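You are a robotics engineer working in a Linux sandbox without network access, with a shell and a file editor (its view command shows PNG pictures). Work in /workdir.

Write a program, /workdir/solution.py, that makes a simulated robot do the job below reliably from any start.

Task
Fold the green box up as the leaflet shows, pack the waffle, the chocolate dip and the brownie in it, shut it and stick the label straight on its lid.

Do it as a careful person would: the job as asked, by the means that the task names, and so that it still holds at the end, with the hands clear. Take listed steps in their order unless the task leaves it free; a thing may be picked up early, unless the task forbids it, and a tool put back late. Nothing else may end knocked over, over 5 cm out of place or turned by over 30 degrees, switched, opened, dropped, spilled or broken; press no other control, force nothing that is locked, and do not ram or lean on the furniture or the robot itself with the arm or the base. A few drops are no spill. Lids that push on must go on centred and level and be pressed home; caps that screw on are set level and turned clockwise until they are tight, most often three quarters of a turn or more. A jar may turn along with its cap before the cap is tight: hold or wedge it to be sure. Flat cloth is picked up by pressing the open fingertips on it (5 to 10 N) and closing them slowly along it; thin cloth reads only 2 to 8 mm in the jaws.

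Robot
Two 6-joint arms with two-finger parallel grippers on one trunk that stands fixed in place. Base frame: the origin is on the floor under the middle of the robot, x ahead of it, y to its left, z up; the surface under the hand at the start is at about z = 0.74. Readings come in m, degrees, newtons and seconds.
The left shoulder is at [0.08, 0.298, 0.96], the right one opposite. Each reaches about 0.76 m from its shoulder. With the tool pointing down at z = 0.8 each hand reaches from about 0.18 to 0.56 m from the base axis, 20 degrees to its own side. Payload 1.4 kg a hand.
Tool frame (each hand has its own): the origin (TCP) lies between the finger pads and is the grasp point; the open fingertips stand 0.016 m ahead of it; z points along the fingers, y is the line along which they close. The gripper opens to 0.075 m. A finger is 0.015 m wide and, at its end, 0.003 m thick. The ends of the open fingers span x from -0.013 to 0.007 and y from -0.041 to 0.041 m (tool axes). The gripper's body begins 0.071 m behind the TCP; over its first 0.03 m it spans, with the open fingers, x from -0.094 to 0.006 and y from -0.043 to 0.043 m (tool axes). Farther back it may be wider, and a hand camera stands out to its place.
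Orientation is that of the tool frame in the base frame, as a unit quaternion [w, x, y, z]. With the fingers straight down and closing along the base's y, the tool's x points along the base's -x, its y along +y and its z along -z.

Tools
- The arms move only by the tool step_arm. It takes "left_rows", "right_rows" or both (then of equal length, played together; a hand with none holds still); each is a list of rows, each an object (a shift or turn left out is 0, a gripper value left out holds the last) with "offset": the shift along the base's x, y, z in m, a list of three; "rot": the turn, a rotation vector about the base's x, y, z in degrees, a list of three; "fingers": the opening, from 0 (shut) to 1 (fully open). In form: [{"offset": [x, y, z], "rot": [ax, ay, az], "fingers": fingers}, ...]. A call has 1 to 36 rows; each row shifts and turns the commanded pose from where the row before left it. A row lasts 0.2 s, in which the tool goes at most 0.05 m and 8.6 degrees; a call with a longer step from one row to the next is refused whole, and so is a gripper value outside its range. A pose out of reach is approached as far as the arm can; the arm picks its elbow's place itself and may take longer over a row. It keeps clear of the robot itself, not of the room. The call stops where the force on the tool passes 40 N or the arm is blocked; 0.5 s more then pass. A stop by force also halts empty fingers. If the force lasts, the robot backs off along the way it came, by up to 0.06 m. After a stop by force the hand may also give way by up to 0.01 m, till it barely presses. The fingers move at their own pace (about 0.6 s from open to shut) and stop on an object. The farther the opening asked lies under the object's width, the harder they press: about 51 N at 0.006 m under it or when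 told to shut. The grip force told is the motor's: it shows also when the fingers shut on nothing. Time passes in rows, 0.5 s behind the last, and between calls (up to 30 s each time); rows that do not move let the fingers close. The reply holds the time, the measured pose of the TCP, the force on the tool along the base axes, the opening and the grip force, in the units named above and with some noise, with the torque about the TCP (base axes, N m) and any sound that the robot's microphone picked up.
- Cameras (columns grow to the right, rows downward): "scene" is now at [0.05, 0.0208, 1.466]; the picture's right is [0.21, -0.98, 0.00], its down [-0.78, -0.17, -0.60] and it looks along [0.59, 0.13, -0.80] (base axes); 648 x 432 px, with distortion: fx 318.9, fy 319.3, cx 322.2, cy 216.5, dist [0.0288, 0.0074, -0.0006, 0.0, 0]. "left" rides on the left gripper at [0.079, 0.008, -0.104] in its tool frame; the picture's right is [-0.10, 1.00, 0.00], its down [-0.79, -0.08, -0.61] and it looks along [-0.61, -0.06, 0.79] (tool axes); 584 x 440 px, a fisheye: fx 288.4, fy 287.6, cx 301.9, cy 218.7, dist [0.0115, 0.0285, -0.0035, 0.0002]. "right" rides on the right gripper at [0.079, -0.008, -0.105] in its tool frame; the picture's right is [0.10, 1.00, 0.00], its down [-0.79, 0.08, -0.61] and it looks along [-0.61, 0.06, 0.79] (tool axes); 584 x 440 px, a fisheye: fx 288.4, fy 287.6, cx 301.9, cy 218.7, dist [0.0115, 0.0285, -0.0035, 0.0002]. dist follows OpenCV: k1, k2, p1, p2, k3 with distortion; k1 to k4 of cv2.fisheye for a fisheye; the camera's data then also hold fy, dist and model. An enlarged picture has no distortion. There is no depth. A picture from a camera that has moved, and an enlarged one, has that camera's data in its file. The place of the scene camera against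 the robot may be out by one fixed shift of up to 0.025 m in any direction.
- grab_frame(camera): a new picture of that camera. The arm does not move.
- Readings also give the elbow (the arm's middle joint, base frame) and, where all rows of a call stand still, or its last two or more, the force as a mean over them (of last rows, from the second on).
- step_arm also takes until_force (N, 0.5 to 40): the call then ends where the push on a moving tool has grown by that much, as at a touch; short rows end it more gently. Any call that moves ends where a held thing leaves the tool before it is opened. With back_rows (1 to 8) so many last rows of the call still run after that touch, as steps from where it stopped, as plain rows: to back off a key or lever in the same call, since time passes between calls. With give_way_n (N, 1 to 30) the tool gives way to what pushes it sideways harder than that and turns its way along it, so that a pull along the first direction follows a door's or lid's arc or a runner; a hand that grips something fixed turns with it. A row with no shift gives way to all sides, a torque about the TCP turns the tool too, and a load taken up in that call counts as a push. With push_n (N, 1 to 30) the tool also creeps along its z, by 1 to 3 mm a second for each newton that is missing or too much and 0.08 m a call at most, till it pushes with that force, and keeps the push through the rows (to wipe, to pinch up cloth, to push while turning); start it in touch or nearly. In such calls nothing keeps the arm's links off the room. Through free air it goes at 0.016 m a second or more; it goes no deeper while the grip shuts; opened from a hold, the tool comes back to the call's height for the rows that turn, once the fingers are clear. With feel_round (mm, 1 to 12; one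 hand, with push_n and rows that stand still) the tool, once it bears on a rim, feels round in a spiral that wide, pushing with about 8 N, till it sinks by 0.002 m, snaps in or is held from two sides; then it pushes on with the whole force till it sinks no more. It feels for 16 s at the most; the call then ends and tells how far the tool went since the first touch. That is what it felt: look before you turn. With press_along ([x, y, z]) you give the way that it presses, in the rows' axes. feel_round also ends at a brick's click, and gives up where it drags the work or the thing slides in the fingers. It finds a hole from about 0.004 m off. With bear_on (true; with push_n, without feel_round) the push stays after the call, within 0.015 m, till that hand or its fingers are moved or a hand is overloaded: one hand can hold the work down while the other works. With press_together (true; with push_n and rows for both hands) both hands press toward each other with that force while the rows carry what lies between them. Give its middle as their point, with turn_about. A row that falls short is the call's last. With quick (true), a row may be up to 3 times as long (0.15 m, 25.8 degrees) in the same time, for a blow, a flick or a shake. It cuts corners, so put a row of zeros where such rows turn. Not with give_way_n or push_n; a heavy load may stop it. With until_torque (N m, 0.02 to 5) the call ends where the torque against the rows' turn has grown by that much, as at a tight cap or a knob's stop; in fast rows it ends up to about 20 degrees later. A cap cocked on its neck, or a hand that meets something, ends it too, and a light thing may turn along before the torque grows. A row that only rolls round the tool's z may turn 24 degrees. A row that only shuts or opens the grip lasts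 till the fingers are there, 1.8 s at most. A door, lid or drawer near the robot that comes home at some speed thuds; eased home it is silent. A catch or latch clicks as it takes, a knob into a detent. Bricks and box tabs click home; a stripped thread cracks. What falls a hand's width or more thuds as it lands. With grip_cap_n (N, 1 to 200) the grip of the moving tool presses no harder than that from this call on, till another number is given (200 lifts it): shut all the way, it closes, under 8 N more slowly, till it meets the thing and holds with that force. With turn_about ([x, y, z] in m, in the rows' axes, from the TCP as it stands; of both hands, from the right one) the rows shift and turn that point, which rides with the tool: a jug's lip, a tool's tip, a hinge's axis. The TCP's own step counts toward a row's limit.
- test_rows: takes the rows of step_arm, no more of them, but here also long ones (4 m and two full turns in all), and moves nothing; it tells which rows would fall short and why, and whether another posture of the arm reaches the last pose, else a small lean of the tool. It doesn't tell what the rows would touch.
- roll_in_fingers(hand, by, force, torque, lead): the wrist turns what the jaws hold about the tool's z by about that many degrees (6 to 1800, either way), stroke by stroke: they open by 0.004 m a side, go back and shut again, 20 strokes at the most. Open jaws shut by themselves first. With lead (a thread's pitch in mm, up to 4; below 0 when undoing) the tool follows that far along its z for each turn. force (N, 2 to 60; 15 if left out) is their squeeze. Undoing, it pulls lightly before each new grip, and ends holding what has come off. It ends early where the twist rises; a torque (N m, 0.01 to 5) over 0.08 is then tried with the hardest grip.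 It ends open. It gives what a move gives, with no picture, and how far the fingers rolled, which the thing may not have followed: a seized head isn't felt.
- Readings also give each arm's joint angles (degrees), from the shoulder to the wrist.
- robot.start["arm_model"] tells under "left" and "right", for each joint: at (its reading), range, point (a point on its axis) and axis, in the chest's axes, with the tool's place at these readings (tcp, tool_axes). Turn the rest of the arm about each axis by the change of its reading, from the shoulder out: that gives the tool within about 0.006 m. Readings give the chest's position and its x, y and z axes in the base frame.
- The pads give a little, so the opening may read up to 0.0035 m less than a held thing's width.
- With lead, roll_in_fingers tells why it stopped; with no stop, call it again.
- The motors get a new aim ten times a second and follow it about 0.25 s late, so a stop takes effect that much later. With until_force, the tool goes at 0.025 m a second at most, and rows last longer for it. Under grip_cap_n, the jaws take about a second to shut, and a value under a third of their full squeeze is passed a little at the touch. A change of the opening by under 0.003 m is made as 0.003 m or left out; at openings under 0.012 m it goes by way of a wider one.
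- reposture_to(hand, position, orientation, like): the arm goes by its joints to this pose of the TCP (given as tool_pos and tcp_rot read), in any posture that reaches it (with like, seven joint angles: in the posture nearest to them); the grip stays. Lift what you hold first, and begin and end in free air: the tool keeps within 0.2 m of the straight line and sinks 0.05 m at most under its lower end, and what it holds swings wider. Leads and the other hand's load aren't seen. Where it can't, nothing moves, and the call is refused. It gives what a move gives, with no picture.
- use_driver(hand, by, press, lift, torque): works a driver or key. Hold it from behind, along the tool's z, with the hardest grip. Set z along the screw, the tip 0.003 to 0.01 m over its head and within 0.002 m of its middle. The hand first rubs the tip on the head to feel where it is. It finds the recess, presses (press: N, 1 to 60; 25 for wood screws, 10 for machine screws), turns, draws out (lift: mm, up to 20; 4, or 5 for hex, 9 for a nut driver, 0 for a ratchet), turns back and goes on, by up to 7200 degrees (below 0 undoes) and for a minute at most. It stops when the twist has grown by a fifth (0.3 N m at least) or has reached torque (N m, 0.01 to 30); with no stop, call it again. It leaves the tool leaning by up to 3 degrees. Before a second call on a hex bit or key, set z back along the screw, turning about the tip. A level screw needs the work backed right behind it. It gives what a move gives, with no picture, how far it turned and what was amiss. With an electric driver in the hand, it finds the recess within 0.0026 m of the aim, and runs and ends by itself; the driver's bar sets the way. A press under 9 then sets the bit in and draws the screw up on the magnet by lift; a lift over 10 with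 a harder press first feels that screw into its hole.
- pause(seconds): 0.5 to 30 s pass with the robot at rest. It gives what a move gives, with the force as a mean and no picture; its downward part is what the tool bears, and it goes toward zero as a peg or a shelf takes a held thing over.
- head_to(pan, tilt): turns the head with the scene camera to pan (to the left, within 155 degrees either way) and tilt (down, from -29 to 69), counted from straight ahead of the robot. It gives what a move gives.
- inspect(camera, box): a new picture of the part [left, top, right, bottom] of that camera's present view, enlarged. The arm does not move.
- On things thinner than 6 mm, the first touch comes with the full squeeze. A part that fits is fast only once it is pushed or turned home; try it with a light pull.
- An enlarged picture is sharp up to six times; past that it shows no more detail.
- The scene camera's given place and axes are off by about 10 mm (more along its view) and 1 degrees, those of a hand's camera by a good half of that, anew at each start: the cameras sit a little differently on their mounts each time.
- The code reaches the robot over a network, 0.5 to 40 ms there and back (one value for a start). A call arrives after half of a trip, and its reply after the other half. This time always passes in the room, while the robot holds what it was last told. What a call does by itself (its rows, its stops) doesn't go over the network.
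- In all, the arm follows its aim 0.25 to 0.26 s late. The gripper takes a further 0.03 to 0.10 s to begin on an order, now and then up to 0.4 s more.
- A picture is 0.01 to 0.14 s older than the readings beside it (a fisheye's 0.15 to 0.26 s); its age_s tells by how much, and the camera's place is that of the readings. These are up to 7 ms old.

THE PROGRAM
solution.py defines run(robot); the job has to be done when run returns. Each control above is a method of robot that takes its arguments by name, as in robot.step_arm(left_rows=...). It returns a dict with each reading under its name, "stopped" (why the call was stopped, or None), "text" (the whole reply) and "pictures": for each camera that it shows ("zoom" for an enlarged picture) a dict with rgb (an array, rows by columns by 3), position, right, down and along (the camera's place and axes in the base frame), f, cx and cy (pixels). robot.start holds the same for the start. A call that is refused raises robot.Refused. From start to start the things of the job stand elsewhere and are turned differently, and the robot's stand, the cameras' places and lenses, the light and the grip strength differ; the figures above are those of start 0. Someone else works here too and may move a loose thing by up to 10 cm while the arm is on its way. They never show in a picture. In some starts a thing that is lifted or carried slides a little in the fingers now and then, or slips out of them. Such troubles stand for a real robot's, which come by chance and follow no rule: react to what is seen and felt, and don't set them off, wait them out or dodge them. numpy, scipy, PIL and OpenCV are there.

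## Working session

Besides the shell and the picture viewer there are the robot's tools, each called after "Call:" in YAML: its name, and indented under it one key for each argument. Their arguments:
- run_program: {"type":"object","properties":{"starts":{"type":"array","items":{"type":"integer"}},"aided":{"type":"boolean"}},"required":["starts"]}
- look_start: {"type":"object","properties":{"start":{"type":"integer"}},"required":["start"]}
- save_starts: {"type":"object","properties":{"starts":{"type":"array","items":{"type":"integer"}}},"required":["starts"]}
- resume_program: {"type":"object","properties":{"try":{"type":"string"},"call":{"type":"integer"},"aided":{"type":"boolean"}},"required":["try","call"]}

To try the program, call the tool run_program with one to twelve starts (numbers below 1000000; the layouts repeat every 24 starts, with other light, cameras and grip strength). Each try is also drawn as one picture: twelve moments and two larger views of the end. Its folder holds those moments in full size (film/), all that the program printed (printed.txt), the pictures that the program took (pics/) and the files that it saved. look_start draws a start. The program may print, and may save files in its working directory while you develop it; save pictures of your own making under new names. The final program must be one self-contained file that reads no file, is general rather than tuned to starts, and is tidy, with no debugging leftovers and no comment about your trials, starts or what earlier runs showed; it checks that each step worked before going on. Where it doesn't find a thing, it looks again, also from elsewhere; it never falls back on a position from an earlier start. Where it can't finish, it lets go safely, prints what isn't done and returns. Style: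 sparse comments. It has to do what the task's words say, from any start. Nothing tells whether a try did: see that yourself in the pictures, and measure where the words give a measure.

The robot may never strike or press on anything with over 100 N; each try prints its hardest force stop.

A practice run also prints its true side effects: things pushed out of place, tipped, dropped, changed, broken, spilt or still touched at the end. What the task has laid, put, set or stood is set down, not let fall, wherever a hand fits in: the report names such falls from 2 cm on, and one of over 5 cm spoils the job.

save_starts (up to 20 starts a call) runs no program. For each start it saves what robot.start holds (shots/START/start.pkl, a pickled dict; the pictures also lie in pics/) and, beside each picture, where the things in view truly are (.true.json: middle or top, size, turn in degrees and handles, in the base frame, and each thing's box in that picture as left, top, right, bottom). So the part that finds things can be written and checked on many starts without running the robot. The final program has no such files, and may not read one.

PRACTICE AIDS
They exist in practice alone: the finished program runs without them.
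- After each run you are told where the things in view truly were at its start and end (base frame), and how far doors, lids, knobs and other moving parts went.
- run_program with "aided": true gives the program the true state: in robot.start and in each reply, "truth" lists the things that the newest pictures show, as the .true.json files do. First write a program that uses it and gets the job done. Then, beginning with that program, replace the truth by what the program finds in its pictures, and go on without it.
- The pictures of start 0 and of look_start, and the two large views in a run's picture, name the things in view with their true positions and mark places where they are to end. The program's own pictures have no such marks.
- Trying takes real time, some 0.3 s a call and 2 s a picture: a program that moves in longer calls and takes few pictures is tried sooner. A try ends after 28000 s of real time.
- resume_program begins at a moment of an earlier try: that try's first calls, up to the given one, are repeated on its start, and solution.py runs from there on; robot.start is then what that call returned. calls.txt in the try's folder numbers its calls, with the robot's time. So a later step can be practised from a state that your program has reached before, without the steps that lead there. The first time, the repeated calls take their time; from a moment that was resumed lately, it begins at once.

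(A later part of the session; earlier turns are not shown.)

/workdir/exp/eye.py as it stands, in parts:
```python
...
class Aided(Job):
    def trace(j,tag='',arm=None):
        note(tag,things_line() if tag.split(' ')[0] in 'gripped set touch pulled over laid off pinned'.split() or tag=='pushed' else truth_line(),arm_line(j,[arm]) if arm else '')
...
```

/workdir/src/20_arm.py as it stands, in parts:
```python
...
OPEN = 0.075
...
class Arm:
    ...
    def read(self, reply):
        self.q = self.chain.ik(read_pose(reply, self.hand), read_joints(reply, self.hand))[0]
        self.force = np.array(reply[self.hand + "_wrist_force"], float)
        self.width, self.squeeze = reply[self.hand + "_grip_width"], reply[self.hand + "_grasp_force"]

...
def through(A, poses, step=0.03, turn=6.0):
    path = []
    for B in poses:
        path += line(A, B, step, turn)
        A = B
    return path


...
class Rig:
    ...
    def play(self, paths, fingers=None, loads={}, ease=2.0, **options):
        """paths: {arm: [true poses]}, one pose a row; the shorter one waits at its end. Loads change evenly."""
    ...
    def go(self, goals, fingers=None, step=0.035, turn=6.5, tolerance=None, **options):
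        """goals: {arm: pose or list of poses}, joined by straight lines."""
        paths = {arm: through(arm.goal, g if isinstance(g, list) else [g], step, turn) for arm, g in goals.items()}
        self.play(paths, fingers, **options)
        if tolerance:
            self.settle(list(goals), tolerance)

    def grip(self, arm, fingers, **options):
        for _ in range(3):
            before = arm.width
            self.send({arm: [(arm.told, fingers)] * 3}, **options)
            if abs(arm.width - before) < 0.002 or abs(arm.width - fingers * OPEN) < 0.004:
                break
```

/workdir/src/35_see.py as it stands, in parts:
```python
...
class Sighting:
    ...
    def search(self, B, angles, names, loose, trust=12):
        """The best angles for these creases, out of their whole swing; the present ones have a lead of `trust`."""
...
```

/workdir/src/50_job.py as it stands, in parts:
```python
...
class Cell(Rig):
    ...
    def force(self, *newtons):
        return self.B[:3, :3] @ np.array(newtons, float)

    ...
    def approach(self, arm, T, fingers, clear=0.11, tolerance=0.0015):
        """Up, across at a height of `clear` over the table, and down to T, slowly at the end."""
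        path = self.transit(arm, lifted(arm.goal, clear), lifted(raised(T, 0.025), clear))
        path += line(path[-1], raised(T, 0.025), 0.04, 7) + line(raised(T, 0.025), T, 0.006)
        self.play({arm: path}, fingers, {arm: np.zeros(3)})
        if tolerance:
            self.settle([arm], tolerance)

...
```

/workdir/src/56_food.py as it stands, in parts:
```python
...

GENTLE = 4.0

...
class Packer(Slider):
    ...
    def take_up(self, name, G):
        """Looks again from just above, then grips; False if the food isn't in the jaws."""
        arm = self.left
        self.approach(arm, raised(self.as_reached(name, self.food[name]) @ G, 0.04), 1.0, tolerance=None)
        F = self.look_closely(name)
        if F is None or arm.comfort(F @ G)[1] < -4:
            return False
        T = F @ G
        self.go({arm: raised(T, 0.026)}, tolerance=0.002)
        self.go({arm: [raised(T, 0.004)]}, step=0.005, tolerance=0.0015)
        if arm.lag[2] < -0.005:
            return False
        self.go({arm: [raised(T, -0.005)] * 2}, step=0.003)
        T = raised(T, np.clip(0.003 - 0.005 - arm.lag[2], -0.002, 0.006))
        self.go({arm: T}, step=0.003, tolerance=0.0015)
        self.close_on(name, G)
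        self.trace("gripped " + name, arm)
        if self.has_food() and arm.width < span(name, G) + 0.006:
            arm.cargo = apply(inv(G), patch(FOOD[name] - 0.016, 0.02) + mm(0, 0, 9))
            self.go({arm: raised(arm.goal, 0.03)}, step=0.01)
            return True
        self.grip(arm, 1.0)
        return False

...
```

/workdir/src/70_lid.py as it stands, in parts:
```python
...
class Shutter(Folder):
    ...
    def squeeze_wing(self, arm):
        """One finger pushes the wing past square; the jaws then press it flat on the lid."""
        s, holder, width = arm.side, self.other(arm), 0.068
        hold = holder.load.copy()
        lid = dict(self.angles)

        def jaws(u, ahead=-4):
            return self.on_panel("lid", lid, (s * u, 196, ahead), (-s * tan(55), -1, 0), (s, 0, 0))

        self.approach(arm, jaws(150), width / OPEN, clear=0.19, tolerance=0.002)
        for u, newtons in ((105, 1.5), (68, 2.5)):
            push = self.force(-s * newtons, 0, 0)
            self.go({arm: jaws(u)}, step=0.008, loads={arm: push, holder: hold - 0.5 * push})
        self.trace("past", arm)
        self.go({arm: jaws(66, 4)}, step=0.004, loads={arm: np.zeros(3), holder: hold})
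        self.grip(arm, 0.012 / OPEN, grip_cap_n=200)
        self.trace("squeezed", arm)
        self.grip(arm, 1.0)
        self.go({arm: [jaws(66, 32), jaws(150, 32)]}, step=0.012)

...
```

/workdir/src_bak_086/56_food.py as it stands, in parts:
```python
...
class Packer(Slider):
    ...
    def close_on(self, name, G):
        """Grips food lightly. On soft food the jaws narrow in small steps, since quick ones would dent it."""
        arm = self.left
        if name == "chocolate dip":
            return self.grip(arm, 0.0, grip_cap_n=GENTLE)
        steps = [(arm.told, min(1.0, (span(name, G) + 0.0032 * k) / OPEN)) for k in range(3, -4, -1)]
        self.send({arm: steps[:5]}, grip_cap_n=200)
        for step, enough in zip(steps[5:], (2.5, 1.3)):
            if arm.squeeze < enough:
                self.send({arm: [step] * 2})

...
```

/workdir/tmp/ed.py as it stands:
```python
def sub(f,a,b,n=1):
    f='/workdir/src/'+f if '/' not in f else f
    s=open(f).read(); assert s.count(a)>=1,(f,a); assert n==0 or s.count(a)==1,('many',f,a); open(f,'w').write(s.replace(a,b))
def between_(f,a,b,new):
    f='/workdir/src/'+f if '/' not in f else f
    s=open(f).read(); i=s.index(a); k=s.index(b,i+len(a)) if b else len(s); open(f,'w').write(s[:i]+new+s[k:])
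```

```bash
cd /workdir && cat > tmp/wing.py <<'E'
import glob,re,sys
for run in sys.argv[1:]:
  for d in sorted(glob.glob('/workdir/runs/%s_*'%run)):
    L=open(d+'/log.txt',errors='ignore').read().splitlines()
    out=[];seen=set();err=''
    for i,l in enumerate(L):
        m=re.search(r'ERR ?\[([^]]*)\]',l)
        if ' look ' in l: err=m[1] if m else ''
        if '] past ' in l:
            h=re.search(r' ([lr]) tip \[([^]]*)\] err \[([^]]*)\]',l)
            c=h[1].upper()
            if c in seen: continue
            seen.add(c)
            n=next((x for x in L[i+1:i+4] if 'squeezed' in x),'')
            w=lambda x:(re.search(r'w%s=(-?\d+)'%c,x) or [0,'?'])[1]
            B=(re.search(r' B=(-?\d+)',l) or [0,'?'])[1]
            out.append('%s v%.0f e%.0f u%.0f w%s>%s %s'%(c,float(h[2].split()[1]),float(h[3].split()[1]),float(h[2].split()[0]),w(l),w(n),n.split()[-1] if n else ''))
    if out: print(d[-11:],' | '.join(out))
E
python3 tmp/wing.py 082 083 084 085 086
```

```text
083_start62 R v60 e-7 u62 w134>163 w12 | L v62 e-6 u-62 w134>162 w12
085_start64 R v59 e-7 u62 w130>162 w12 | L v60 e-6 u-61 w132>163 w12
085_start65 R v58 e-8 u62 w130>162 w13 | L v57 e-9 u-63 w129>165 w11
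085_start67 R v62 e-5 u62 w131>162 w12
085_start68 R v61 e-5 u62 w131>162 w12 | L v56 e-9 u-64 w128>166 w10
085_start71 R v58 e-7 u62 w128>161 w12 | L v53 e-9 u-61 w129>167 w11
085_start72 R v57 e-9 u63 w126>110 w57 | L v55 e-8 u-61 w129>163 w12
086_start76 R v59 e-8 u62 w132>161 w12 | L v60 e-5 u-61 w136>163 w12
086_start77 R v53 e-9 u62 w127>161 w12 | L v54 e-8 u-60 w130>119 w53
086_start78 R v50 e-14 u63 w125>104 w58
086_start80 R v48 e-15 u60 w126>165 w12
086_start81 R v56 e-8 u63 w128>160 w12 | L v46 e-17 u-62 w125>111 w56
086_start82 R v51 e-13 u62 w125>106 w58
086_start83 R v52 e-12 u61 w126>162 w13 | L v54 e-9 u-63 w129>166 w10
086_start84 R v55 e-9 u61 w130>162 w12 | L v53 e-10 u-62 w128>119 w53
086_start86 R v60 e-8 u62 w135>163 w12 | L v60 e-7 u-65 w132>160 w12
086_start87 R v56 e-9 u63 w128>162 w12 | L v53 e-8 u-63 w127>162 w12
```

```bash
cd /workdir && cat src/10_model.py | head -120; cat src/50_job.py
```

```text
# ---------------------------------------------------------------- the box
# Box frame: origin in the middle of its floor, x to its right, y toward the lid, z up.

def mirrored(points, sx=1, sy=1):
    return [(sx * x, sy * y) for x, y in points][::sx * sy]


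def box_panels():
    """name: (parent, point on the crease, axis of folding, outline), in mm on the flat blank."""
    ear = [(100, 65), (152.5, 65), (156.3, 68.8), (156.3, 110.7), (131, 125), (100, 127)]
    wing = [(92.2, 132.7), (101.5, 133.7), (110.5, 137.5), (120.3, 144.3), (131.5, 155.5), (143, 171),
            (150.3, 182.5), (150.3, 221.5), (92.2, 242.5)]
    corner = [(87, 249.1), (87, 289), (85, 297.5), (79.5, 305.5), (73.5, 309.2), (65, 311)]
    notch = [(-11, -129.3), (-9.5, -123.6), (-5.5, -119.6), (0, -118.1), (5.5, -119.6), (9.5, -123.6), (11, -129.3)]

    def rect(x0, x1, y0, y1):
        return [(x0, y0), (x1, y0), (x1, y1), (x0, y1)]

    panels = {
        "floor": (None, (0, 0), (1, 0), rect(-103.3, 103.3, -61.6, 61.6)),
        "front": ("floor", (0, -61.6), (-1, 0), [(-100, -129.3)] + notch + [(100, -129.3), (100, -61.6), (-100, -61.6)]),
        "back": ("floor", (0, 61.6), (1, 0), rect(-100, 100, 61.6, 129.7)),
        "lid": ("back", (0, 129.7), (1, 0), rect(-92.2, 92.2, 129.7, 249.1)),
        "tuck": ("lid", (0, 249.1), (1, 0), corner + mirrored(corner, -1)),
    }
    for s, side in ((-1, "L"), (1, "R")):
        axis = (0, -s)
        panels["fear" + side] = ("front", (100 * s, 0), axis, mirrored(ear, s, -1))
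        panels["bear" + side] = ("back", (100 * s, 0), axis, mirrored(ear, s))
        panels["wing" + side] = ("lid", (92.2 * s, 0), axis, mirrored(wing, s))
        panels["outer" + side] = ("floor", (103.3 * s, 0), axis, mirrored(rect(103.3, 171.3, -62.7, 62.7), s))
        panels["top" + side] = ("outer" + side, (171.3 * s, 0), axis, mirrored(rect(171.3, 178.1, -58.2, 58.2), s))
        panels["inner" + side] = ("top" + side, (178.1 * s, 0), axis,
                                  mirrored([(178.1, -58.2), (242.5, -55.5), (242.5, 55.5), (178.1, 58.2)], s))
    return {name: (parent, np.array([*point, 0]) / 1000, np.array([*axis, 0.0]),
                   np.array([(x, y, 0) for x, y in outline]) / 1000)
            for name, (parent, point, axis, outline) in panels.items()}


PANELS = box_panels()
CREASES = [name for name in PANELS if name != "floor"]
CARD = 0.0016


def panel_poses(T, angles):
    """With its back wall half raised, the box may have rocked back till the lid lies on the table."""
    poses = {}
    if angles.get("rocked"):
        T = T @ hinge(*PANELS["back"][1:3], -np.radians(angles["back"]))
    for name, (parent, point, axis, _) in PANELS.items():
        poses[name] = T if parent is None else poses[parent] @ hinge(point, axis, np.radians(angles.get(name, 0.0)))
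    return poses


def inside(outline, P):
    x, y = P[:, 0, None], P[:, 1, None]
    a, b = outline, np.roll(outline, -1, 0)
    dy = np.where(b[:, 1] == a[:, 1], 1e-12, b[:, 1] - a[:, 1])
    crossing = ((a[:, 1] > y) != (b[:, 1] > y)) & (x < a[:, 0] + (y - a[:, 1]) * (b[:, 0] - a[:, 0]) / dy)
    return crossing.sum(1) % 2 == 1


def edge_samples(step=0.005):
    """Points along every panel's outline: place, direction, panel, and whether it is a cut edge."""
    points, tangents, owners = [], [], []
    for k, (_, _, _, outline) in enumerate(PANELS.values()):
        for a, b in zip(outline, np.roll(outline, -1, 0)):
            n = int(round(np.linalg.norm(b - a) / step))
            for i in range(n):
                points.append(a + (b - a) * (i + 0.5) / n)
                tangents.append(unit(b - a))
                owners.append(k)
    points, tangents = np.array(points), np.array(tangents)
    outward = np.cross(tangents, [0, 0, 1.0])
    cut = ~np.any([inside(p[3], points + 0.001 * outward) for p in PANELS.values()], 0)
    open_edge = ~np.any([inside(p[3], points + 0.006 * outward) for p in PANELS.values()], 0)
    return points, tangents, outward, np.array(owners), cut, open_edge


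EDGE_POINT, EDGE_ALONG, EDGE_OUT, EDGE_OWNER, EDGE_CUT, EDGE_OPEN = edge_samples()
UPRIGHT = {name: 0.0 if name.startswith(("lid", "tuck", "wing")) else 90.0 for name in CREASES}
SHUT = dict.fromkeys(CREASES, 90.0)


def mm(*values):
    return np.array(values, float) / 1000


def grid(xs, ys):
    return np.array([(x, y, 0) for x in xs for y in ys], float)


def face_samples(outline, step=0.008):
    P = grid(*(np.linspace(a + 2e-4, b - 2e-4, int((b - a) / step) + 2) for a, b in zip(outline.min(0)[:2], outline.max(0)[:2])))
    return P[inside(outline, P)]


FACES = {name: face_samples(panel[3]) for name, panel in PANELS.items()}


def box_points(B, angles):
    return np.concatenate([apply(T, FACES[name]) for name, T in panel_poses(B, angles).items()])


# ---------------------------------------------------------------- cameras

class View:
    """A picture with its camera; T maps camera axes (right, down, along) to the base frame."""

    def __init__(self, picture):
        self.rgb = np.asarray(picture["rgb"])
        R = np.array([picture["right"], picture["down"], picture["along"]], float).T
        self.T = pose(picture["position"], Rotation.from_matrix(R).as_matrix())
        self.f = np.array([picture["f"], picture.get("fy", picture["f"])], float)
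        self.c = np.array([picture["cx"], picture["cy"]], float)
        self.model = picture.get("model")
        self.dist = np.array(picture.get("dist", np.zeros(5)), float)
        self.size = np.array(self.rgb.shape[1::-1])
        smooth = cv2.GaussianBlur(self.rgb.astype(np.float32), (0, 0), 0.7)
        table = self.table_colour(smooth)
# ---------------------------------------------------------------- the job

HEAD_TILT = 57


def tool(tip, along, camera):
    """Tool pose with the fingertips at tip, the fingers along `along` and the camera's side toward `camera`."""
    z = unit(along)
    x = unit(np.asarray(camera, float) - z * np.dot(camera, z))
    R = np.array([x, np.cross(z, x), z]).T
    return pose(np.asarray(tip, float) - R @ TIP, R)


class Cell(Rig):
    """The robot with its cameras."""

    def __init__(self, robot):
        super().__init__(robot)
        self.scene_fix = np.eye(4)
        self.B = None
        self.angles = dict.fromkeys(CREASES, 0.0)
        self.locked, self.packed, self.food, self.misses = set(), set(), {}, {}
        self.flat = {"wingL", "wingR", "tuck"}
        self.attempt = 0

    def force(self, *newtons):
        return self.B[:3, :3] @ np.array(newtons, float)

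    def rest_pose(self, arm):
        return pose([0.24, -0.47 * arm.side, 0.99], rz(-25 * arm.side) @ DOWN)

    def obstacles(self):
        return cKDTree(box_points(self.B, self.angles))

    def transit(self, arm, first, last):
        """Poses from here to `first`, and on to `last` by a way that keeps the arm off the box and the other arm."""
        if self.B is None:
            return [arm.true_pose(q) for q in arm.route([first, last])]
        obstacles = self.obstacles()
        A, C = first[:3, 3], last[:3, 3]
        near, out = min(A[0], C[0], self.B[0, 3]), -arm.side * max(-arm.side * A[1], -arm.side * C[1])
        ways = [[]] + [[pose([max(near - back, 0.28), out - arm.side * wide, max(A[2], C[2]) + up], blend(first, last, s)[:3, :3])]
                       for back, wide, up in ((0.03, 0, 0), (0.07, 0.04, 0.02), (0.11, 0.09, 0.04)) for s in (1, 0)]
        ways += [[shifted(first, [-back, 0, up]), shifted(last, [-back, 0, up])] for back, up in ((0.04, 0.03), (0, 0.07), (-0.05, 0))]
        ways += [[shifted(last, [ahead, -arm.side * 0.12, 0])] for ahead in (0, 0.05)]
        inner = min(A, C, key=lambda p: np.linalg.norm(p - self.B[:3, 3]))

        def beside(wide, back, up, s):
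            return pose(np.maximum(inner + self.force(arm.side * wide, -back, up), [0.28, -1, 0]), blend(first, last, s)[:3, :3])

        ways += [[beside(wide, back, up, s)] for back, up in ((0.07, 0), (0.12, 0.02)) for wide in (0.1, 0.17, 0.03) for s in (0.5, inner is C)]
        for x in np.random.default_rng(0).uniform((0.2, 0, 0, 0, 0.04, 0.02, 0), (0.36, 0.12, 0.06, 1, 0.18, 0.12, 0.04), (30, 7)):
            ways.append([beside(*x[:4]), beside(*x[4:], inner is C)][::1 if inner is C else -1])
        best = -np.inf, None
        for via in ways:
            path = arm.route([first, *via, last])
            start = np.argmin([gap(arm.true_pose(q), first) @ np.array([1, 0.001]) for q in path])
            rooms = np.array([np.r_[arm.room(q, obstacles), self.apart({arm: q}) + 0.01] for q in path[start:]])
            spare = (rooms - np.minimum(0.018, np.minimum(rooms[0], rooms[-1]) - 0.004)).min()
            best = max(best, (spare, path), key=lambda b: b[0])
            if spare >= 0:
                break
        self.trace_route(arm, [w is via for w in ways].index(True), best[0], rooms)
        return [arm.true_pose(q) for q in best[1]]

    def park(self, arms=None, fingers=None):
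        try:
            self.play({arm: self.transit(arm, lifted(arm.goal, 0.16), self.rest_pose(arm)) for arm in arms or self.arms}, fingers)
        except Trouble:
            for arm in arms or self.arms:
                self.unwind(arm)

    def unwind(self, arm):
        """Lifts a hand that can't follow its path, and has the robot take it to rest by its joints."""
        T = self.rest_pose(arm)
        with suppress(Trouble):
            self.send({arm: [(shifted(arm.told, [0.02, 0, 0.1]), None)]})
        with suppress(self.robot.Refused):
            x, y, z, w = Rotation.from_matrix(T[:3, :3]).as_quat()
            self.take(self.robot.reposture_to(hand=arm.hand, position=T[:3, 3].tolist(), orientation=[w, x, y, z],
                                              like=np.insert(np.degrees(arm.posture(T)), 2, 0).tolist()))
        arm.restart(self.reply)

    def approach(self, arm, T, fingers, clear=0.11, tolerance=0.0015):
        """Up, across at a height of `clear` over the table, and down to T, slowly at the end."""
        path = self.transit(arm, lifted(arm.goal, clear), lifted(raised(T, 0.025), clear))
        path += line(path[-1], raised(T, 0.025), 0.04, 7) + line(raised(T, 0.025), T, 0.006)
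        self.play({arm: path}, fingers, {arm: np.zeros(3)})
        if tolerance:
            self.settle([arm], tolerance)

    def release(self, arm, opening=0.022, back=0.09):
        """Takes the load off, opens the jaws a little more and draws the hand back along the fingers."""
        arm.contact = TIP
        self.play({arm: [arm.T] * 3}, loads={arm: np.zeros(3)})
        if opening:
            self.grip(arm, min(1.0, (arm.width + opening) / OPEN), grip_cap_n=200)
        self.go({arm: arm.goal @ pose([0, 0, -back])})

    def trying(self, step, *args):
        """Does a step; where it is stopped or out of reach, the hands that made it draw back."""
        busy = [arm for arm in args if isinstance(arm, Arm)] or self.arms
        try:
            step(*args)
            return True
        except Trouble as trouble:
            note("trying", trouble)
            for arm in busy:
                for back in (0.06, 0.03):
                    with suppress(Trouble):
                        self.release(arm, 0.012, back)
                        break
            return False

    def scene(self):
        view = View(self.robot.grab_frame(camera="scene")["pictures"]["scene"])
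        view.T = self.scene_fix @ view.T
        return view

    def zoom(self, points, margin=12):
        """An enlarged scene picture of these points."""
        pixels = self.wide.project(points)
        low = np.maximum(pixels.min(0) - margin, 0)
        high = np.minimum(pixels.max(0) + margin, self.wide.size - 1)
        view = View(self.robot.inspect(camera="scene", box=[int(v) for v in (*low, *high)])["pictures"]["zoom"])
        view.T = self.scene_fix @ view.T
        return view

    def hand_view(self, arm):
        view = View(self.robot.grab_frame(camera=arm.hand)["pictures"][arm.hand])
        view.T = arm.T @ arm.mount
        return view

    def sight_poses(self, arm, B):
        """Varied poses from which the hand's camera sees the blank."""
        rng = np.random.default_rng(3)
        middle = apply(B, mm(0, 50, 0))
        poses = []
        for roll in (-75, -50, -25, 0, 0, 25, 50, 75, 95):
            for _ in range(300):
                R = (rx(arm.side * rng.uniform(-5, 50)) @ ry(rng.uniform(-40, 15))
                     @ rz(arm.side * (roll + rng.uniform(-12, 12))) @ DOWN)
                T = pose([rng.uniform(0.28, 0.48), -arm.side * rng.uniform(-0.06, 0.2), rng.uniform(0.865, 0.90)], R)
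                eye = T @ arm.mount
                look = eye[:3, 2]
                spot = eye[:3, 3] + look * (TABLE - eye[2, 3]) / min(look[2], -0.01)
                if (look[2] < -0.55 and eye[2, 3] > 0.9 and np.linalg.norm(spot - middle) < 0.15
                        and arm.reaches(line(poses[-1] if poses else self.rest_pose(arm), T, 0.1, 25)) is not None):
                    poses.append(T)
                    break
        return poses

    def sights_of_blank(self, arm, B):
        sights = []
        for T in self.sight_poses(arm, B):
            self.play({arm: line(arm.goal, T, 0.045, 7.5) + [T]})
            view = self.hand_view(arm)
            seen = camera_from_blank(view, B)
            if seen is not None:
                sights.append((arm.q.copy(), arm.way.copy(), seen, view))
        self.park([arm])
        return sights

    def calibrate(self):
        """Uses the flat blank as a target for all three cameras; it has to lie still till they have all seen it."""
        self.park(fingers=1.0)
        for self.pan in (0, 0, 12, -12):
            self.robot.head_to(pan=self.pan, tilt=HEAD_TILT)
            self.wide = self.scene()
            B = find_blank(self.wide)
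            scene_in_blank = camera_from_blank(self.wide, B)
            if scene_in_blank is None:
                continue
            sights = {arm: self.sights_of_blank(arm, B) for arm in self.arms}
            note("sights", [len(s) for s in sights.values()])
            if min(map(len, sights.values())) >= 4 and gap(B, find_blank(self.scene())) @ np.array([1, 0.002]) < 0.016:
                break
        else:
            raise Trouble("the flat box was not found")
        tips = {arm: fingertips([s[3] for s in sights[arm]], arm.mount) for arm in self.arms}
        self.B = calibrate(self.arms, sights, tips, scene_in_blank, self.wide.T, B)
        self.correct_scene(self.B @ scene_in_blank @ inv(self.wide.T))

    def correct_scene(self, T):
        self.scene_fix, self.wide.T = T @ self.scene_fix, T @ self.wide.T
```

```bash
cd /workdir && python3 - <<'E'
exec(open('/workdir/tmp/ed.py').read())
f='src/56_food.py'
sub(f,"        self.close_on(name, G)\n","        self.grip(arm, 0.0, grip_cap_n=GENTLE)\n")
sub(f,"GENTLE = 4.0","GENTLE = 3.5")
f='src/70_lid.py'
between_(f,"        self.approach(arm, jaws(150), width / OPEN","        self.trace(\"squeezed\"","""        self.approach(arm, jaws(150), width / OPEN, clear=0.19, tolerance=0.002)
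        for u, ahead, narrower, inward, back in ((105, -4, 0.068, 1.5, 0), (68, -4 - min(2 * self.attempt, 6), 0.06, 2, 3), (66, 3, 0.032, 0.5, 1)):
            path, push = through(arm.goal, [jaws(u, ahead)], 0.008 if u > 66 else 0.002), self.force(-s * inward, back, 0)
            self.play({arm: path}, np.linspace(width, narrower, len(path) + 1)[1:] / OPEN, {arm: push, holder: hold - 0.5 * push}, grip_cap_n=20)
            width = narrower
            if u == 68: self.trace("past", arm)
        self.play({arm: [jaws(66, 4)] * 3}, 0.012 / OPEN, {arm: np.zeros(3), holder: hold})
        self.grip(arm, 0.012 / OPEN)
""")
sub(f,"""        self.grip(arm, 1.0)
        self.go({arm: [jaws(66, 32)""","""        self.grip(arm, 1.0, grip_cap_n=200)
        self.go({arm: [jaws(66, 32)""")
E
grep -n "grip_cap_n" src/*.py | wc -l; tail -12 runs/086_start80/log.txt | cut -c1-220; sed -n '/CKPT shut_lid/,$p' runs/086_start83/log.txt | cut -c1-220 | head -12; tail -22 runs/086_start85/log.txt | cut -c1-200
```

```text
23
[593] past box [0.429, 0.026, 0.742] -92 tilt 0 | F=90 lid=-2 feL=90 beL=90 oL=90 tL=90 iL=91 tR=88 wR=126 r tip [ 60.4  48.2 140.8] err [ -7.6 -15.3   6.3] F [ 3. -5. -0.] g0.5 w68
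[595] squeezed box [0.428, 0.026, 0.742] -92 tilt 0 | F=90 lid=1 feL=90 beL=90 oL=90 tL=90 iL=91 tR=88 wR=165 r tip [ 64.7  49.6 132.5] err [-1.3 -5.9 -1.8] F [-1.  4. -1.] g2.0 w12
[599] look wingR [431, 23] -92  lid=2 wR=91  703/27 
[604] look  [430, 22] -94  lid=2 wR=92  1046/85 
[612] TEXT right r4 meet the robot's body; 0.015 m and 3.0
[613] look  [431, 26] -96 ERR[3, -3, -3] lid=2 wR=89  511/329 BAD
[615] look  [430, 24] -96 ERR[2, -5, -3] wR=92/88  480/298 BAD
[618] look  [430, 23] -96 ERR[2, -5, -3] wR=90  479/305 BAD
[619] TROUBLE the box can't be made out ['experiment', 'fold_wings', 'until', 'hold_side', 'look']
[624] end box [0.42, 0.031, 0.741] -94 tilt 0 | feL=90 oL=90 tL=89 iL=91 wL=-1 
[624] things w[452, 33, 752],-93,t0 c[398, -14, 753],97,t4 b[404, 65, 751],87,t0
[624] CKPT end call 624
[612] CKPT shut_lid call 612
[612] == stick_label cpu 70
[614] look  [459, 17] -96  lid=93 tuck=116 wL=95 wR=89  596/107 
[615] survey l[429, -416],-57 e4/-1 packed w b c
[615] TROUBLE the label is out of reach ['experiment', 'stick_label']
[616] end box [0.468, 0.015, 0.741] -96 tilt 0 |  
[616] things l[438, -421, 815],-57,t0
[616] CKPT end call 616
[684] close brownie 0.79 [  3.   0. -11.] -1.3
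[699] gripped brownie w[498, 49, 752],115,t0 c[472, -15, 753],35,t4 b[600, 336, 747],-2,t0 l[440, -296, 815],-92,t0 l tip [-236.5  239.4   18.2] err [0.6 0.4 6.8] F [-0. -0.  1.] g0.1 w56
[702] look  [471, 30] -66   948/63 
[703] survey b[594, 333],-1 e5/-1 l[441, -293],-92 e4/0 packed w c
[705] close brownie 0.79 [-0. -2. -9.] -1.0
[718] look  [471, 30] -66   945/66 
[719] survey b[594, 333],-0 e5/-1 l[441, -293],-92 e4/0 packed w c
[721] close brownie 0.82 [-0. -0. -6.] -1.0
[739] STOPPED stopped in row 2 (left hand): the held thing left the tool; the commanded pose is now the measured one
[740] gripped brownie w[498, 49, 752],115,t0 c[472, -15, 753],35,t4 b[600, 338, 747],-2,t0 l[440, -296, 815],-92,t0 l tip [-232.5  246.6   10.8] err [0.6 3.7 1.9] F [-2. -6.  1.] g3.0 w39
[756] set down w[498, 49, 752],115,t0 c[472, -15, 753],35,t4 b[573, 333, 747],-2,t0 l[440, -296, 815],-92,t0 l tip [-239.4  219.2    2. ] err [-0.4 -0.5 -2.9] F [2. 6. 1.] g3.6 w39
[760] look  [471, 30] -66   949/62 
[761] survey b[568, 331],-1 e4/-1 l[441, -293],-92 e4/0 packed w c
[763] close brownie 0.78 [ 1. 11. -8.] -0.0
[779] STOPPED stopped in row 2 (left hand): the held thing left the tool; the commanded pose is now the measured one
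[780] gripped brownie w[498, 49, 752],115,t0 c[472, -15, 753],35,t4 b[569, 333, 747],-2,t0 l[440, -296, 815],-92,t0 l tip [-246.9  215.2    1.3] err [ 0.2 -0.4 -1.9] F [1. 4. 1.] g1.8 w58
[781] route left via 24 spare 4 least 15
[798] set down w[499, 49, 752],114,t0 c[472, -15, 753],35,t4 b[442, 57, 752],-67,t2 l[440, -296, 815],-92,t0 l tip [-37.1 -15.2   5. ] err [-1.1 -0.4 -1.1] F [ 2.  1. -2.] g2.1 w58
[801] TROUBLE the brownie is not in the box ['experiment', 'pack_food']
[802] end box [0.471, 0.029, 0.741] -67 tilt 0 | tL=79 
[802] things w[499, 49, 752],114,t0 c[472, -15, 753],35,t4 b[442, 57, 750],-67,t0 l[440, -296, 815],-92,t0
[802] CKPT end call 802
```

```bash
cd /workdir && cat src/52_watch.py src/75_label.py src/57_layout.py
```

```text
# ---------------------------------------------------------------- keeping track of things

MOVES_WITH = {"front": ["front", "fearL", "fearR"], "outerL": ["outerL topL"], "outerR": ["outerR topR"], "lid": ["lid tuck"]}


class Watcher(Cell):
    def hidden(self, view):
        """Where the arms, or food in the box, may cover the box in a scene picture."""
        centres, radii = [], []
        for arm in self.arms:
            T, P = arm.T, arm.chain.frames(arm.q)[1]
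            centres += [apply(T, np.r_[HULL[:, :3], np.linspace(mm(0, 0, -135), mm(75, 0, -112), 5)]),
                        np.linspace(P[4], P[3], 3), np.linspace(P[3], P[2], 9), np.linspace(P[2], P[1], 9)]
            radii += [HULL[:, 3] + 0.012, [0.022] * 5, [0.075] * 3, [0.06] * 18]
        mask = balls_mask(view, np.concatenate(centres), np.concatenate(radii))
        if "front" in self.locked:
            cv2.fillConvexPoly(mask, cv2.convexHull(view.project(apply(self.B, mm(*product((-92, 92), (-45, 52), (10, 66))))).astype(np.int32)), 1)
        return mask

    def sight(self, groups):
        """Fits the box to an enlarged picture of it; False if too little of it shows where it should."""
        room = apply(self.B, mm(*product((-200, 200), (-160,), (0,)), *product((-190, 190), (130,), (156,))))
        view = self.zoom(np.r_[box_points(self.B, self.angles), room], 8)
        B, angles, there, missing = Sighting(view, self.hidden(view)).fit(self.B, self.angles, groups, self.locked | self.flat)
        self.trace_sight(view, groups, B, angles, there, missing)
        if there > 40 + 1.5 * missing:
            self.B, self.angles = B, angles
            return True
        return False

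    def look(self, *creases):
        """Finds the box's place and shape anew, after these creases have been worked on."""
        groups = [group for name in creases for group in MOVES_WITH.get(name, [name])]
        self.flat -= {*" ".join(groups).split()}
        if self.sight(groups):
            return
        for _ in range(2):
            view, before = self.scene(), self.B
            self.B = Sighting(view, self.hidden(view)).locate(self.B, self.angles, 45, range(-60, 61, 5))
            if self.sight(groups):
                return
            self.B = before
            self.park([arm for arm in self.arms if not arm.load.any()])
        raise Trouble("the box can't be made out")

    def get_bearings(self):
        self.calibrate()
        B = self.B
        self.look()
        if gap(B, self.B)[0] < 0.006:
            self.correct_scene(B @ inv(self.B))
            self.B = B
        self.table_front = table_edge(self.wide, 0, np.arange(0.45, 0.15, -0.003), np.arange(-0.4, 0.5, 0.01))
        self.table_left = table_edge(self.wide, 1, np.arange(0.45, 0.8, 0.003), np.arange(0.4, 0.75, 0.01))
        note("table", self.table_front, self.table_left)

    def on_table(self, P):
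        return (P[..., 0] > self.table_front) & (P[..., 0] < 0.9) & (P[..., 1] < self.table_left) & (P[..., 1] > -0.58)

    def views(self):
        """Scene pictures: the usual one first, then, if more are asked for, with the head turned."""
        yield self.scene()
        try:
            for pan in (25, -25):
                self.robot.head_to(pan=pan, tilt=HEAD_TILT - 5)
                yield self.scene()
        finally:
            self.robot.head_to(pan=self.pan, tilt=HEAD_TILT)

    def survey(self):
        """Finds the box, the label on its feeder, and the food outside the box; hidden food keeps its last place."""
        def outside(P):
            return self.on_table(P) & ((distance(self.B, mm(206, 123), P) > 0.01) | ("front" not in self.locked))

        self.look()
        food, label = {}, None
        for view in self.views():
            food = {**find_food(view, outside), **food}
            label = find_label(view, self.on_table) if label is None else label
            if label is not None and {*food, *self.packed} == {*FOOD}:
                break
        self.food = {name: F for name, F in self.food.items() if name not in self.packed} | food
        self.packed -= {*food}
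        self.trace_survey(view, label)
        if label is None:
            raise Trouble("the label is not to be seen on its feeder")
        self.label, self.feeder = label, label @ inv(LABEL_ON_FEEDER)

    def own_fingers(self, arm, view):
        mask = np.zeros(view.light.shape, np.uint8)
        for s in (-1, 1):
            pixels = view.project(apply(arm.T, (FINGER + [0, arm.width / 2, 0]) * [1, s, 1]))
            cv2.fillConvexPoly(mask, cv2.convexHull(pixels.astype(np.int32)), 1)
        return cv2.dilate(mask, square(13))

    def as_reached(self, name, F):
        """Where the left arm finds food that the scene camera sees at F; far out, the two may differ by centimetres."""
        place, miss = self.misses.get(name, (0, 0))
        return shifted(F, miss * (np.linalg.norm(F[:3, 3] - place) < 0.008))

    def look_closely(self, name):
        """Where the left hand's camera sees this food; None unless that is about where it was expected."""
        view, seen = self.hand_view(self.left), self.food[name]
        expected = self.as_reached(name, seen)
        step, F = MARKS[name].fit(view, food_layer(view, name), expected, self.own_fingers(self.left, view))
        self.trace_close(view, name, step, F)
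        F = raised(F, TABLE - F[2, 3])
        if step < 0.35 or gap(F, seen)[0] > 0.04:
            del self.food[name]
            return None
        self.misses[name] = seen[:3, 3], F[:3, 3] - seen[:3, 3]
        return F if gap(F, expected)[0] < 0.016 else None

    def look_at_label(self, arm):
        view = self.hand_view(arm)
        step, F = MARKS["label"].fit(view, paper_layer(view, self.label[:3, 3]), self.label, self.own_fingers(arm, view))
        self.trace_close(view, "label", step, F)
        if step < 0.33 or gap(F, self.label)[0] > 0.025:
            return False
        self.label = F
        return True

    def look_at_top(self):
        return self.zoom(apply(self.B, mm(*product((-130, 130), (-80, 80), (0, 70)))))

    def filled(self):
        """The area of the open box's floor that shows covered."""
        view = self.look_at_top()
        pixels = view.project(apply(self.B, patch(mm(176, 76), 0.002) + mm(0, 12, 17)))
        area = 0.176 * 0.076 * np.mean(view.sample(view.greenness, pixels) < 0.08)
        self.trace_top(view, area * 1e4)
        return area

    def label_on_lid(self):
        view, mark = self.look_at_top(), MARKS["label"]
        layer = between(view.greenness, 0.2, 0.08)
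        match, F = find_shape(view, layer, self.B[2, 3] + LID_TOP, mark.patches, yaw_of(self.B) + np.arange(-90, 90, 5),
                              lambda P: distance(self.B, mm(150, 80), P) < 0)
        if match > 0.45:
            self.label = mark.fit(view, layer, raised(F, CARD + LID_TOP))[1]
        self.trace_top(view, match)
        return match > 0.45
# ---------------------------------------------------------------- the label

STICK_AT = pose([0.02, 0, LID_TOP])
FINGER_BACKS = np.array([(x, s * (3 + b / 4), 16 - b) for s in (-1, 1) for b in range(0, 88, 6) for x in (7, -1 - 0.9 * b)]
                        + [(x, s * 43, z) for s in (-1, 1) for x in range(-94, 7, 20) for z in (-71, -101)]) / 1000
# The robot keeps its arms farther apart than their shapes ask for, except at the fingertips.
HULL_BERTH = np.r_[np.where(HULL[:, 2] > -0.03, -0.012, 0.014), [0.014] * 6]


def nip(style, v, z):
    """Jaws across the label's faces: tilted about its width by one angle, and turned in that plane by the other."""
    tilt, turn, side = style
    along = rx(-tilt) @ rz(turn) @ [0, 1, 0]
    return tool(mm(turn / 6, v, z), along, side * np.cross(rx(-tilt)[:, 2], along))


def laying_height(style):
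    """How near the lid the fingertips can come before another part of the hand meets the box, in mm."""
    P = apply(STICK_AT @ nip(style, -26, 0), FINGER_BACKS)
    over = (np.abs(P[:, 0]) < 0.11) & (np.abs(P[:, 1]) < 0.068)
    return max(20, 1000 * (LID_TOP - P[over, 2].min()) + 4)


def fits_feeder(style):
    """Whether the open jaws come to the label with one finger over it and one under it, clear of the feeder."""
    for back in (0, 10, 20, 30):
        T = nip(style, -33, 2) @ pose(mm(0, 0, -back))
        for s in (-1, 1):
            P = apply(T, (FINGER + [0, 0.021, 0]) * [1, s, 1])
            if (((distance(np.eye(4), LABEL + 0.004, P) < 0) & (np.sign(s * T[2, 1]) * P[:, 2] < 0.003)).any()
                    or ((distance(inv(LABEL_ON_FEEDER), FEEDER + 0.008, P) < 0) & (P[:, 2] < 0.005)).any()):
                return False
    return True


class Labeller(Shutter):
    def label_plans(self, B):
        """An arm, its pinch at the feeder, the like pinch on a box at B, and the other hand's poses; the best first."""
        box, pinnings = cKDTree(box_points(B, SHUT)), {arm: self.pinnings(self.other(arm), B) for arm in self.arms}

        def taking(arm, style):
            T = self.label @ nip(style, -33, 2)
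            least = 12 if fits_feeder(style) else -1000
            for T in (T, T @ pose(mm(0, 0, -30)), self.label @ nip(style, -10, 75)):
                if least > -4:
                    q, ease = arm.comfort(T)
                    least = min(least, ease, 1000 * arm.room(q, box).min() - 14)
            return least - 0.4 * abs(style[0] - 35) if least > -4 else -1000

        def laying(arm, style):
            low, least, joints = laying_height(style), 12, []
            for place in ((-12, 70), (-26, low), (-62, low + 6)):
                q, ease = arm.comfort(B @ STICK_AT @ nip(style, *place))
                least, joints = min(least, ease), joints + [q]
                if least < -4:
                    return -1000, []
            spare, pins = self.pinning(arm, joints[1:], pinnings[arm])
            return least + min(spare, 5) - 0.6 * low - 0.7 * abs(style[0] - 38), pins

        plans = []
        for arm, turn, side in product(self.arms, range(-75, 76, 15), (1, -1)):
            ease, take = max((taking(arm, style), style) for tilt in (20, 30, 40, 50, 60) for style in [(tilt, turn, side)])
            if ease > -500:
                rating, pins, lay = max(((*laying(arm, style), style) for tilt in (35, 42, 50, 60) for style in [(tilt, turn, side)]),
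                                        key=lambda r: r[0])
                plans.append((rating + ease, arm, take, lay, pins))
        return [plan for rating, *plan in sorted(plans, key=lambda plan: -plan[0]) if rating > -500]

    def peel_label(self, arm, style):
        ready = nip(style, -33, 2) @ pose(mm(0, 0, -30))
        up = np.clip(0.09 - (ready @ arm.mount)[2, 3], 0.01, 0.11)
        self.approach(arm, raised(self.label @ ready, up), 0.56, clear=0.12, tolerance=None)
        if not self.look_at_label(arm) and self.attempt % 2 == 0:
            raise Trouble("the label is not where it was seen")
        self.go({arm: self.label @ ready}, step=0.012, tolerance=0.003)
        self.go({arm: self.label @ nip(style, -33, 2)}, step=0.006, tolerance=0.001)
        if np.linalg.norm(arm.lag) > 0.006:
            raise Stopped("the jaws don't get to the label")
        self.grip(arm, 0.0, grip_cap_n=20)
        self.go({arm: [self.label @ nip(style, v, z) for v, z in ((-31, 12), (-26, 25), (-18, 45), (-10, 75))]}, step=0.006)
        if self.look_at_label(arm):
            raise Trouble("the label has stayed on the feeder")

    def pinnings(self, arm, B):
        """Poses in which this arm's fingertips can press on the label's far half, with its hull there and just above."""
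        poses = [B @ STICK_AT @ tool(mm(arm.side * 6, 29, 0), (-arm.side * out, ahead, -1), camera) for out in (0.3, 0.6, 0.9, 1.3)
                 for ahead in (-0.6, -0.3, 0, 0.3) for camera in ((0, -1, 0), (arm.side, -1, 0), (arm.side, 0, 0), (-arm.side, -1, 0))]
        return [(T, [arm.hull(q), arm.hull(arm.solve(raised(T, 0.04), q)[0])]) for T in poses for q, ease in [arm.comfort(T)] if ease > 4]

    def pinning(self, arm, joints, choices):
        """The pinnings that stay farthest from the arm that lays the label, and the best one's room to spare (mm)."""
        hulls = [arm.hull(q) for q in joints]

        def spare(others):
            return 1000 * min((np.linalg.norm(a[:, None] - b, axis=-1) - (ra + HULL_BERTH)[:, None] - rb - HULL_BERTH).min()
                              for a, ra in hulls for b, rb in others)

        rated = sorted(((spare(others), T) for T, others in choices), key=lambda c: 10 * c[1][2, 2] - min(c[0], 15))
        return rated[0][0] if rated else -1000, [T for _, T in rated[:6:3]]

    def lay_label(self, arm, style, pins):
        """Touches the far end down and unrolls the label; the other hand pins it while the fingers are drawn off its glue."""
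        low, F, other = laying_height(style), self.B @ STICK_AT, self.other(arm)
        free = 0.078 * np.array(polar(style[0] + 5, 1000))

        def tip(z):
            return F @ nip(style, np.interp(z, [10, free[1] - 10, free[1]], [-33, 38 - free[0], 45 - free[0]]), z)

        self.approach(arm, tip(free[1] + 12), None, clear=0.12, tolerance=0.001)
        self.trace("over", arm)
        self.go({arm: [tip(z) for z in np.linspace(free[1], low, 6)]}, step=0.004, tolerance=0.001)
        self.trace("laid", arm)
        for T in pins:
            if self.trying(self.press_on, other, T):
                break
        self.trace("pinned", other)
        self.play({arm: [raised(tip(low), 0.003)] * 3}, 0.13, grip_cap_n=200)
        self.go({arm: F @ nip(style, -62, low + 6)}, step=0.004)
        self.trace("off", arm)
        self.let_go(other, 0.025)
        self.go({other: shifted(other.goal, self.force(other.side * 0.08, 0, 0.02))})

    def press_on(self, arm, T):
        self.approach(arm, raised(T, 0.004), 0.0, clear=LID_TOP + 0.03, tolerance=None)
        self.go({arm: T}, step=0.004, loads={arm: [0, 0, -3]})
        self.bear({arm: [0, 0, -7]}, 3)
        if np.linalg.norm(arm.lag) > 0.015:
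            raise Stopped("the fingertips don't get to the label")

    def rub_label(self, arm):
        for u, v in ((0, 30), (0, 0), (-15, -33), (15, -33)):
            self.press_on(arm, self.label @ tool(mm(u, v, 0), (-0.3, 0.15, -1), (0, -1, 0)))
            self.let_go(arm, 0.025)
# ---------------------------------------------------------------- making room

BLANK = np.r_[EDGE_POINT[EDGE_OPEN][::2], grid(np.arange(-0.2, 0.21, 0.04), (-0.03, 0.01, 0.04)),
              grid(np.arange(-0.12, 0.13, 0.04), np.arange(-0.1, 0.23, 0.04))]


def elbow_room(side, wide):
    """Where the fingers work beside the flat blank, in the box frame."""
    return np.r_[grid(side * np.arange(0.24, 0.245 + wide + 0.005, 0.005), np.arange(-0.015, 0.095, 0.015)),
                 grid(side * np.arange(0.15, 0.165 + wide, 0.01), np.arange(-0.15, 0.18, 0.02))]


class Arranger(Packer):
    def choose_place(self):
        """Where the box is folded, packed and shut: lid away from the robot, and far enough from the feeder."""
        x = max(0.422, self.table_front + 0.07)
        for y in np.arange(0.05, 0.22, 0.005):
            self.place = pose([x, y, TABLE + CARD], rz(-90))
            if (self.to_feeder(apply(self.place, elbow_room(1, 0.048))).min() > 0
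                    and self.to_feeder(apply(self.place, BLANK)).min() > 0.02):
                break
        y = max(0.02, apply(self.feeder, patch(FEEDER, 1))[:, 1].max() + 0.16)
        places = [pose([max(0.438, x) + dx, y, TABLE + CARD], rz(-90)) for dx in (0, 0.015, -0.012, 0.03)]
        self.last_place = next((B for B in places if self.label_plans(B)), places[0])
        self.packing_place = pose([min(self.last_place[0, 3] + 0.035, 0.485), y + 0.01, TABLE + CARD], rz(-66 + 110 * (y - 0.02)))
        self.open_box = cKDTree(box_points(self.packing_place, UPRIGHT))
        note("places", *(np.round(B[:2, 3] * 1000) for B in (self.place, self.packing_place, self.last_place)))

    def slide_route(self):
        """Poses that take the blank to its place: to a spot with room, round, and on."""
        start, goal = (np.r_[apply(T, HUB)[:2], yaw_of(T)] for T in (self.B, self.place))
        turn = wrap(goal[2] - start[2])
        now = apply(self.B, BLANK)
        room = min(0.02, self.to_feeder(now).min() - 0.002)
        farthest = max(now[:, 0].max(), apply(self.place, BLANK)[:, 0].max()) + 0.012
        best = np.inf, None
        for by in (turn, turn - 360 * np.sign(turn))[:1 + (abs(turn) > 100)]:
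            end = np.r_[goal[:2], start[2] + by]
            routes = [[start, end]] + [[start, (x, y, start[2] + early * by), (x, y, end[2]), end] for early in (0, 0.3)
                                       for x in goal[0] + np.array([-0.03, 0, 0.03]) for y in np.arange(-0.04, 0.22, 0.025)]
            for route in routes:
                stops = [pose([x, y, TABLE + CARD], rz(yaw)) @ pose(-HUB) for a, b in zip(route, route[1:])
                         for x, y, yaw in np.linspace(a, b, int(np.linalg.norm(np.subtract(b, a) * [50, 50, 0.15])) + 2)[1:]]
                swept = np.array([apply(T, BLANK) for T in stops])
                cost = (len(stops) + 4000 * max(0, room - self.to_feeder(swept).min())
                        + 3000 * max(0, swept[..., 0].max() - farthest) + 100 * swept[..., 1].max())
                if cost < best[0]:
                    best = cost, stops
        return best[1]

    def needed(self, route):
        return np.concatenate([apply(T, BLANK) for T in route]
                              + [apply(self.place, elbow_room(-1, 0.022)), apply(self.packing_place, patch(mm(260, 200), 0.03))])

    def arrange(self):
        """Slides the blank to its place, with the food out of its way and where it can be picked up later."""
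        self.tried, moves = np.zeros(len(SPOTS)), dict.fromkeys(FOOD, 0)
        for _ in range(30):
            if len(self.food) < len(FOOD):
                self.survey()
                continue
            route = self.slide_route()
            taken = self.needed(route)
            blocking = [name for name, F in self.food.items() if distance(F, FOOD[name], taken).min() < 0.005]
            d, a = gap(self.B, self.place)
            placed = d < 0.009 and a < 3
            if placed and not blocking:
                blocking = [name for name, F in self.food.items() if not self.packing(name, F) and moves[name] < 3]
            if blocking:
                name = max(blocking, key=lambda name: self.food[name][1, 3])
                moves[name] += 1
                self.trying(self.move_aside, name, np.r_[taken, apply(self.B, BLANK)])
                self.park([self.left])
                self.survey()
            elif not placed:
                turned = np.cumsum([gap(A, B)[1] for A, B in zip([self.B] + route, route)])
                stage = [T for T, by in zip(route, turned) if by <= turned[-1] / (turned[-1] // 62 + 1) + 3]
                self.trying(self.drag, self.drag_paths(stage))
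                self.park()
                self.B = find_blank(self.scene())
                self.survey()
            else:
                return
        raise Trouble("the flat box can't be brought to a place for folding" if len(self.food) == len(FOOD) else "some food was not found")
```

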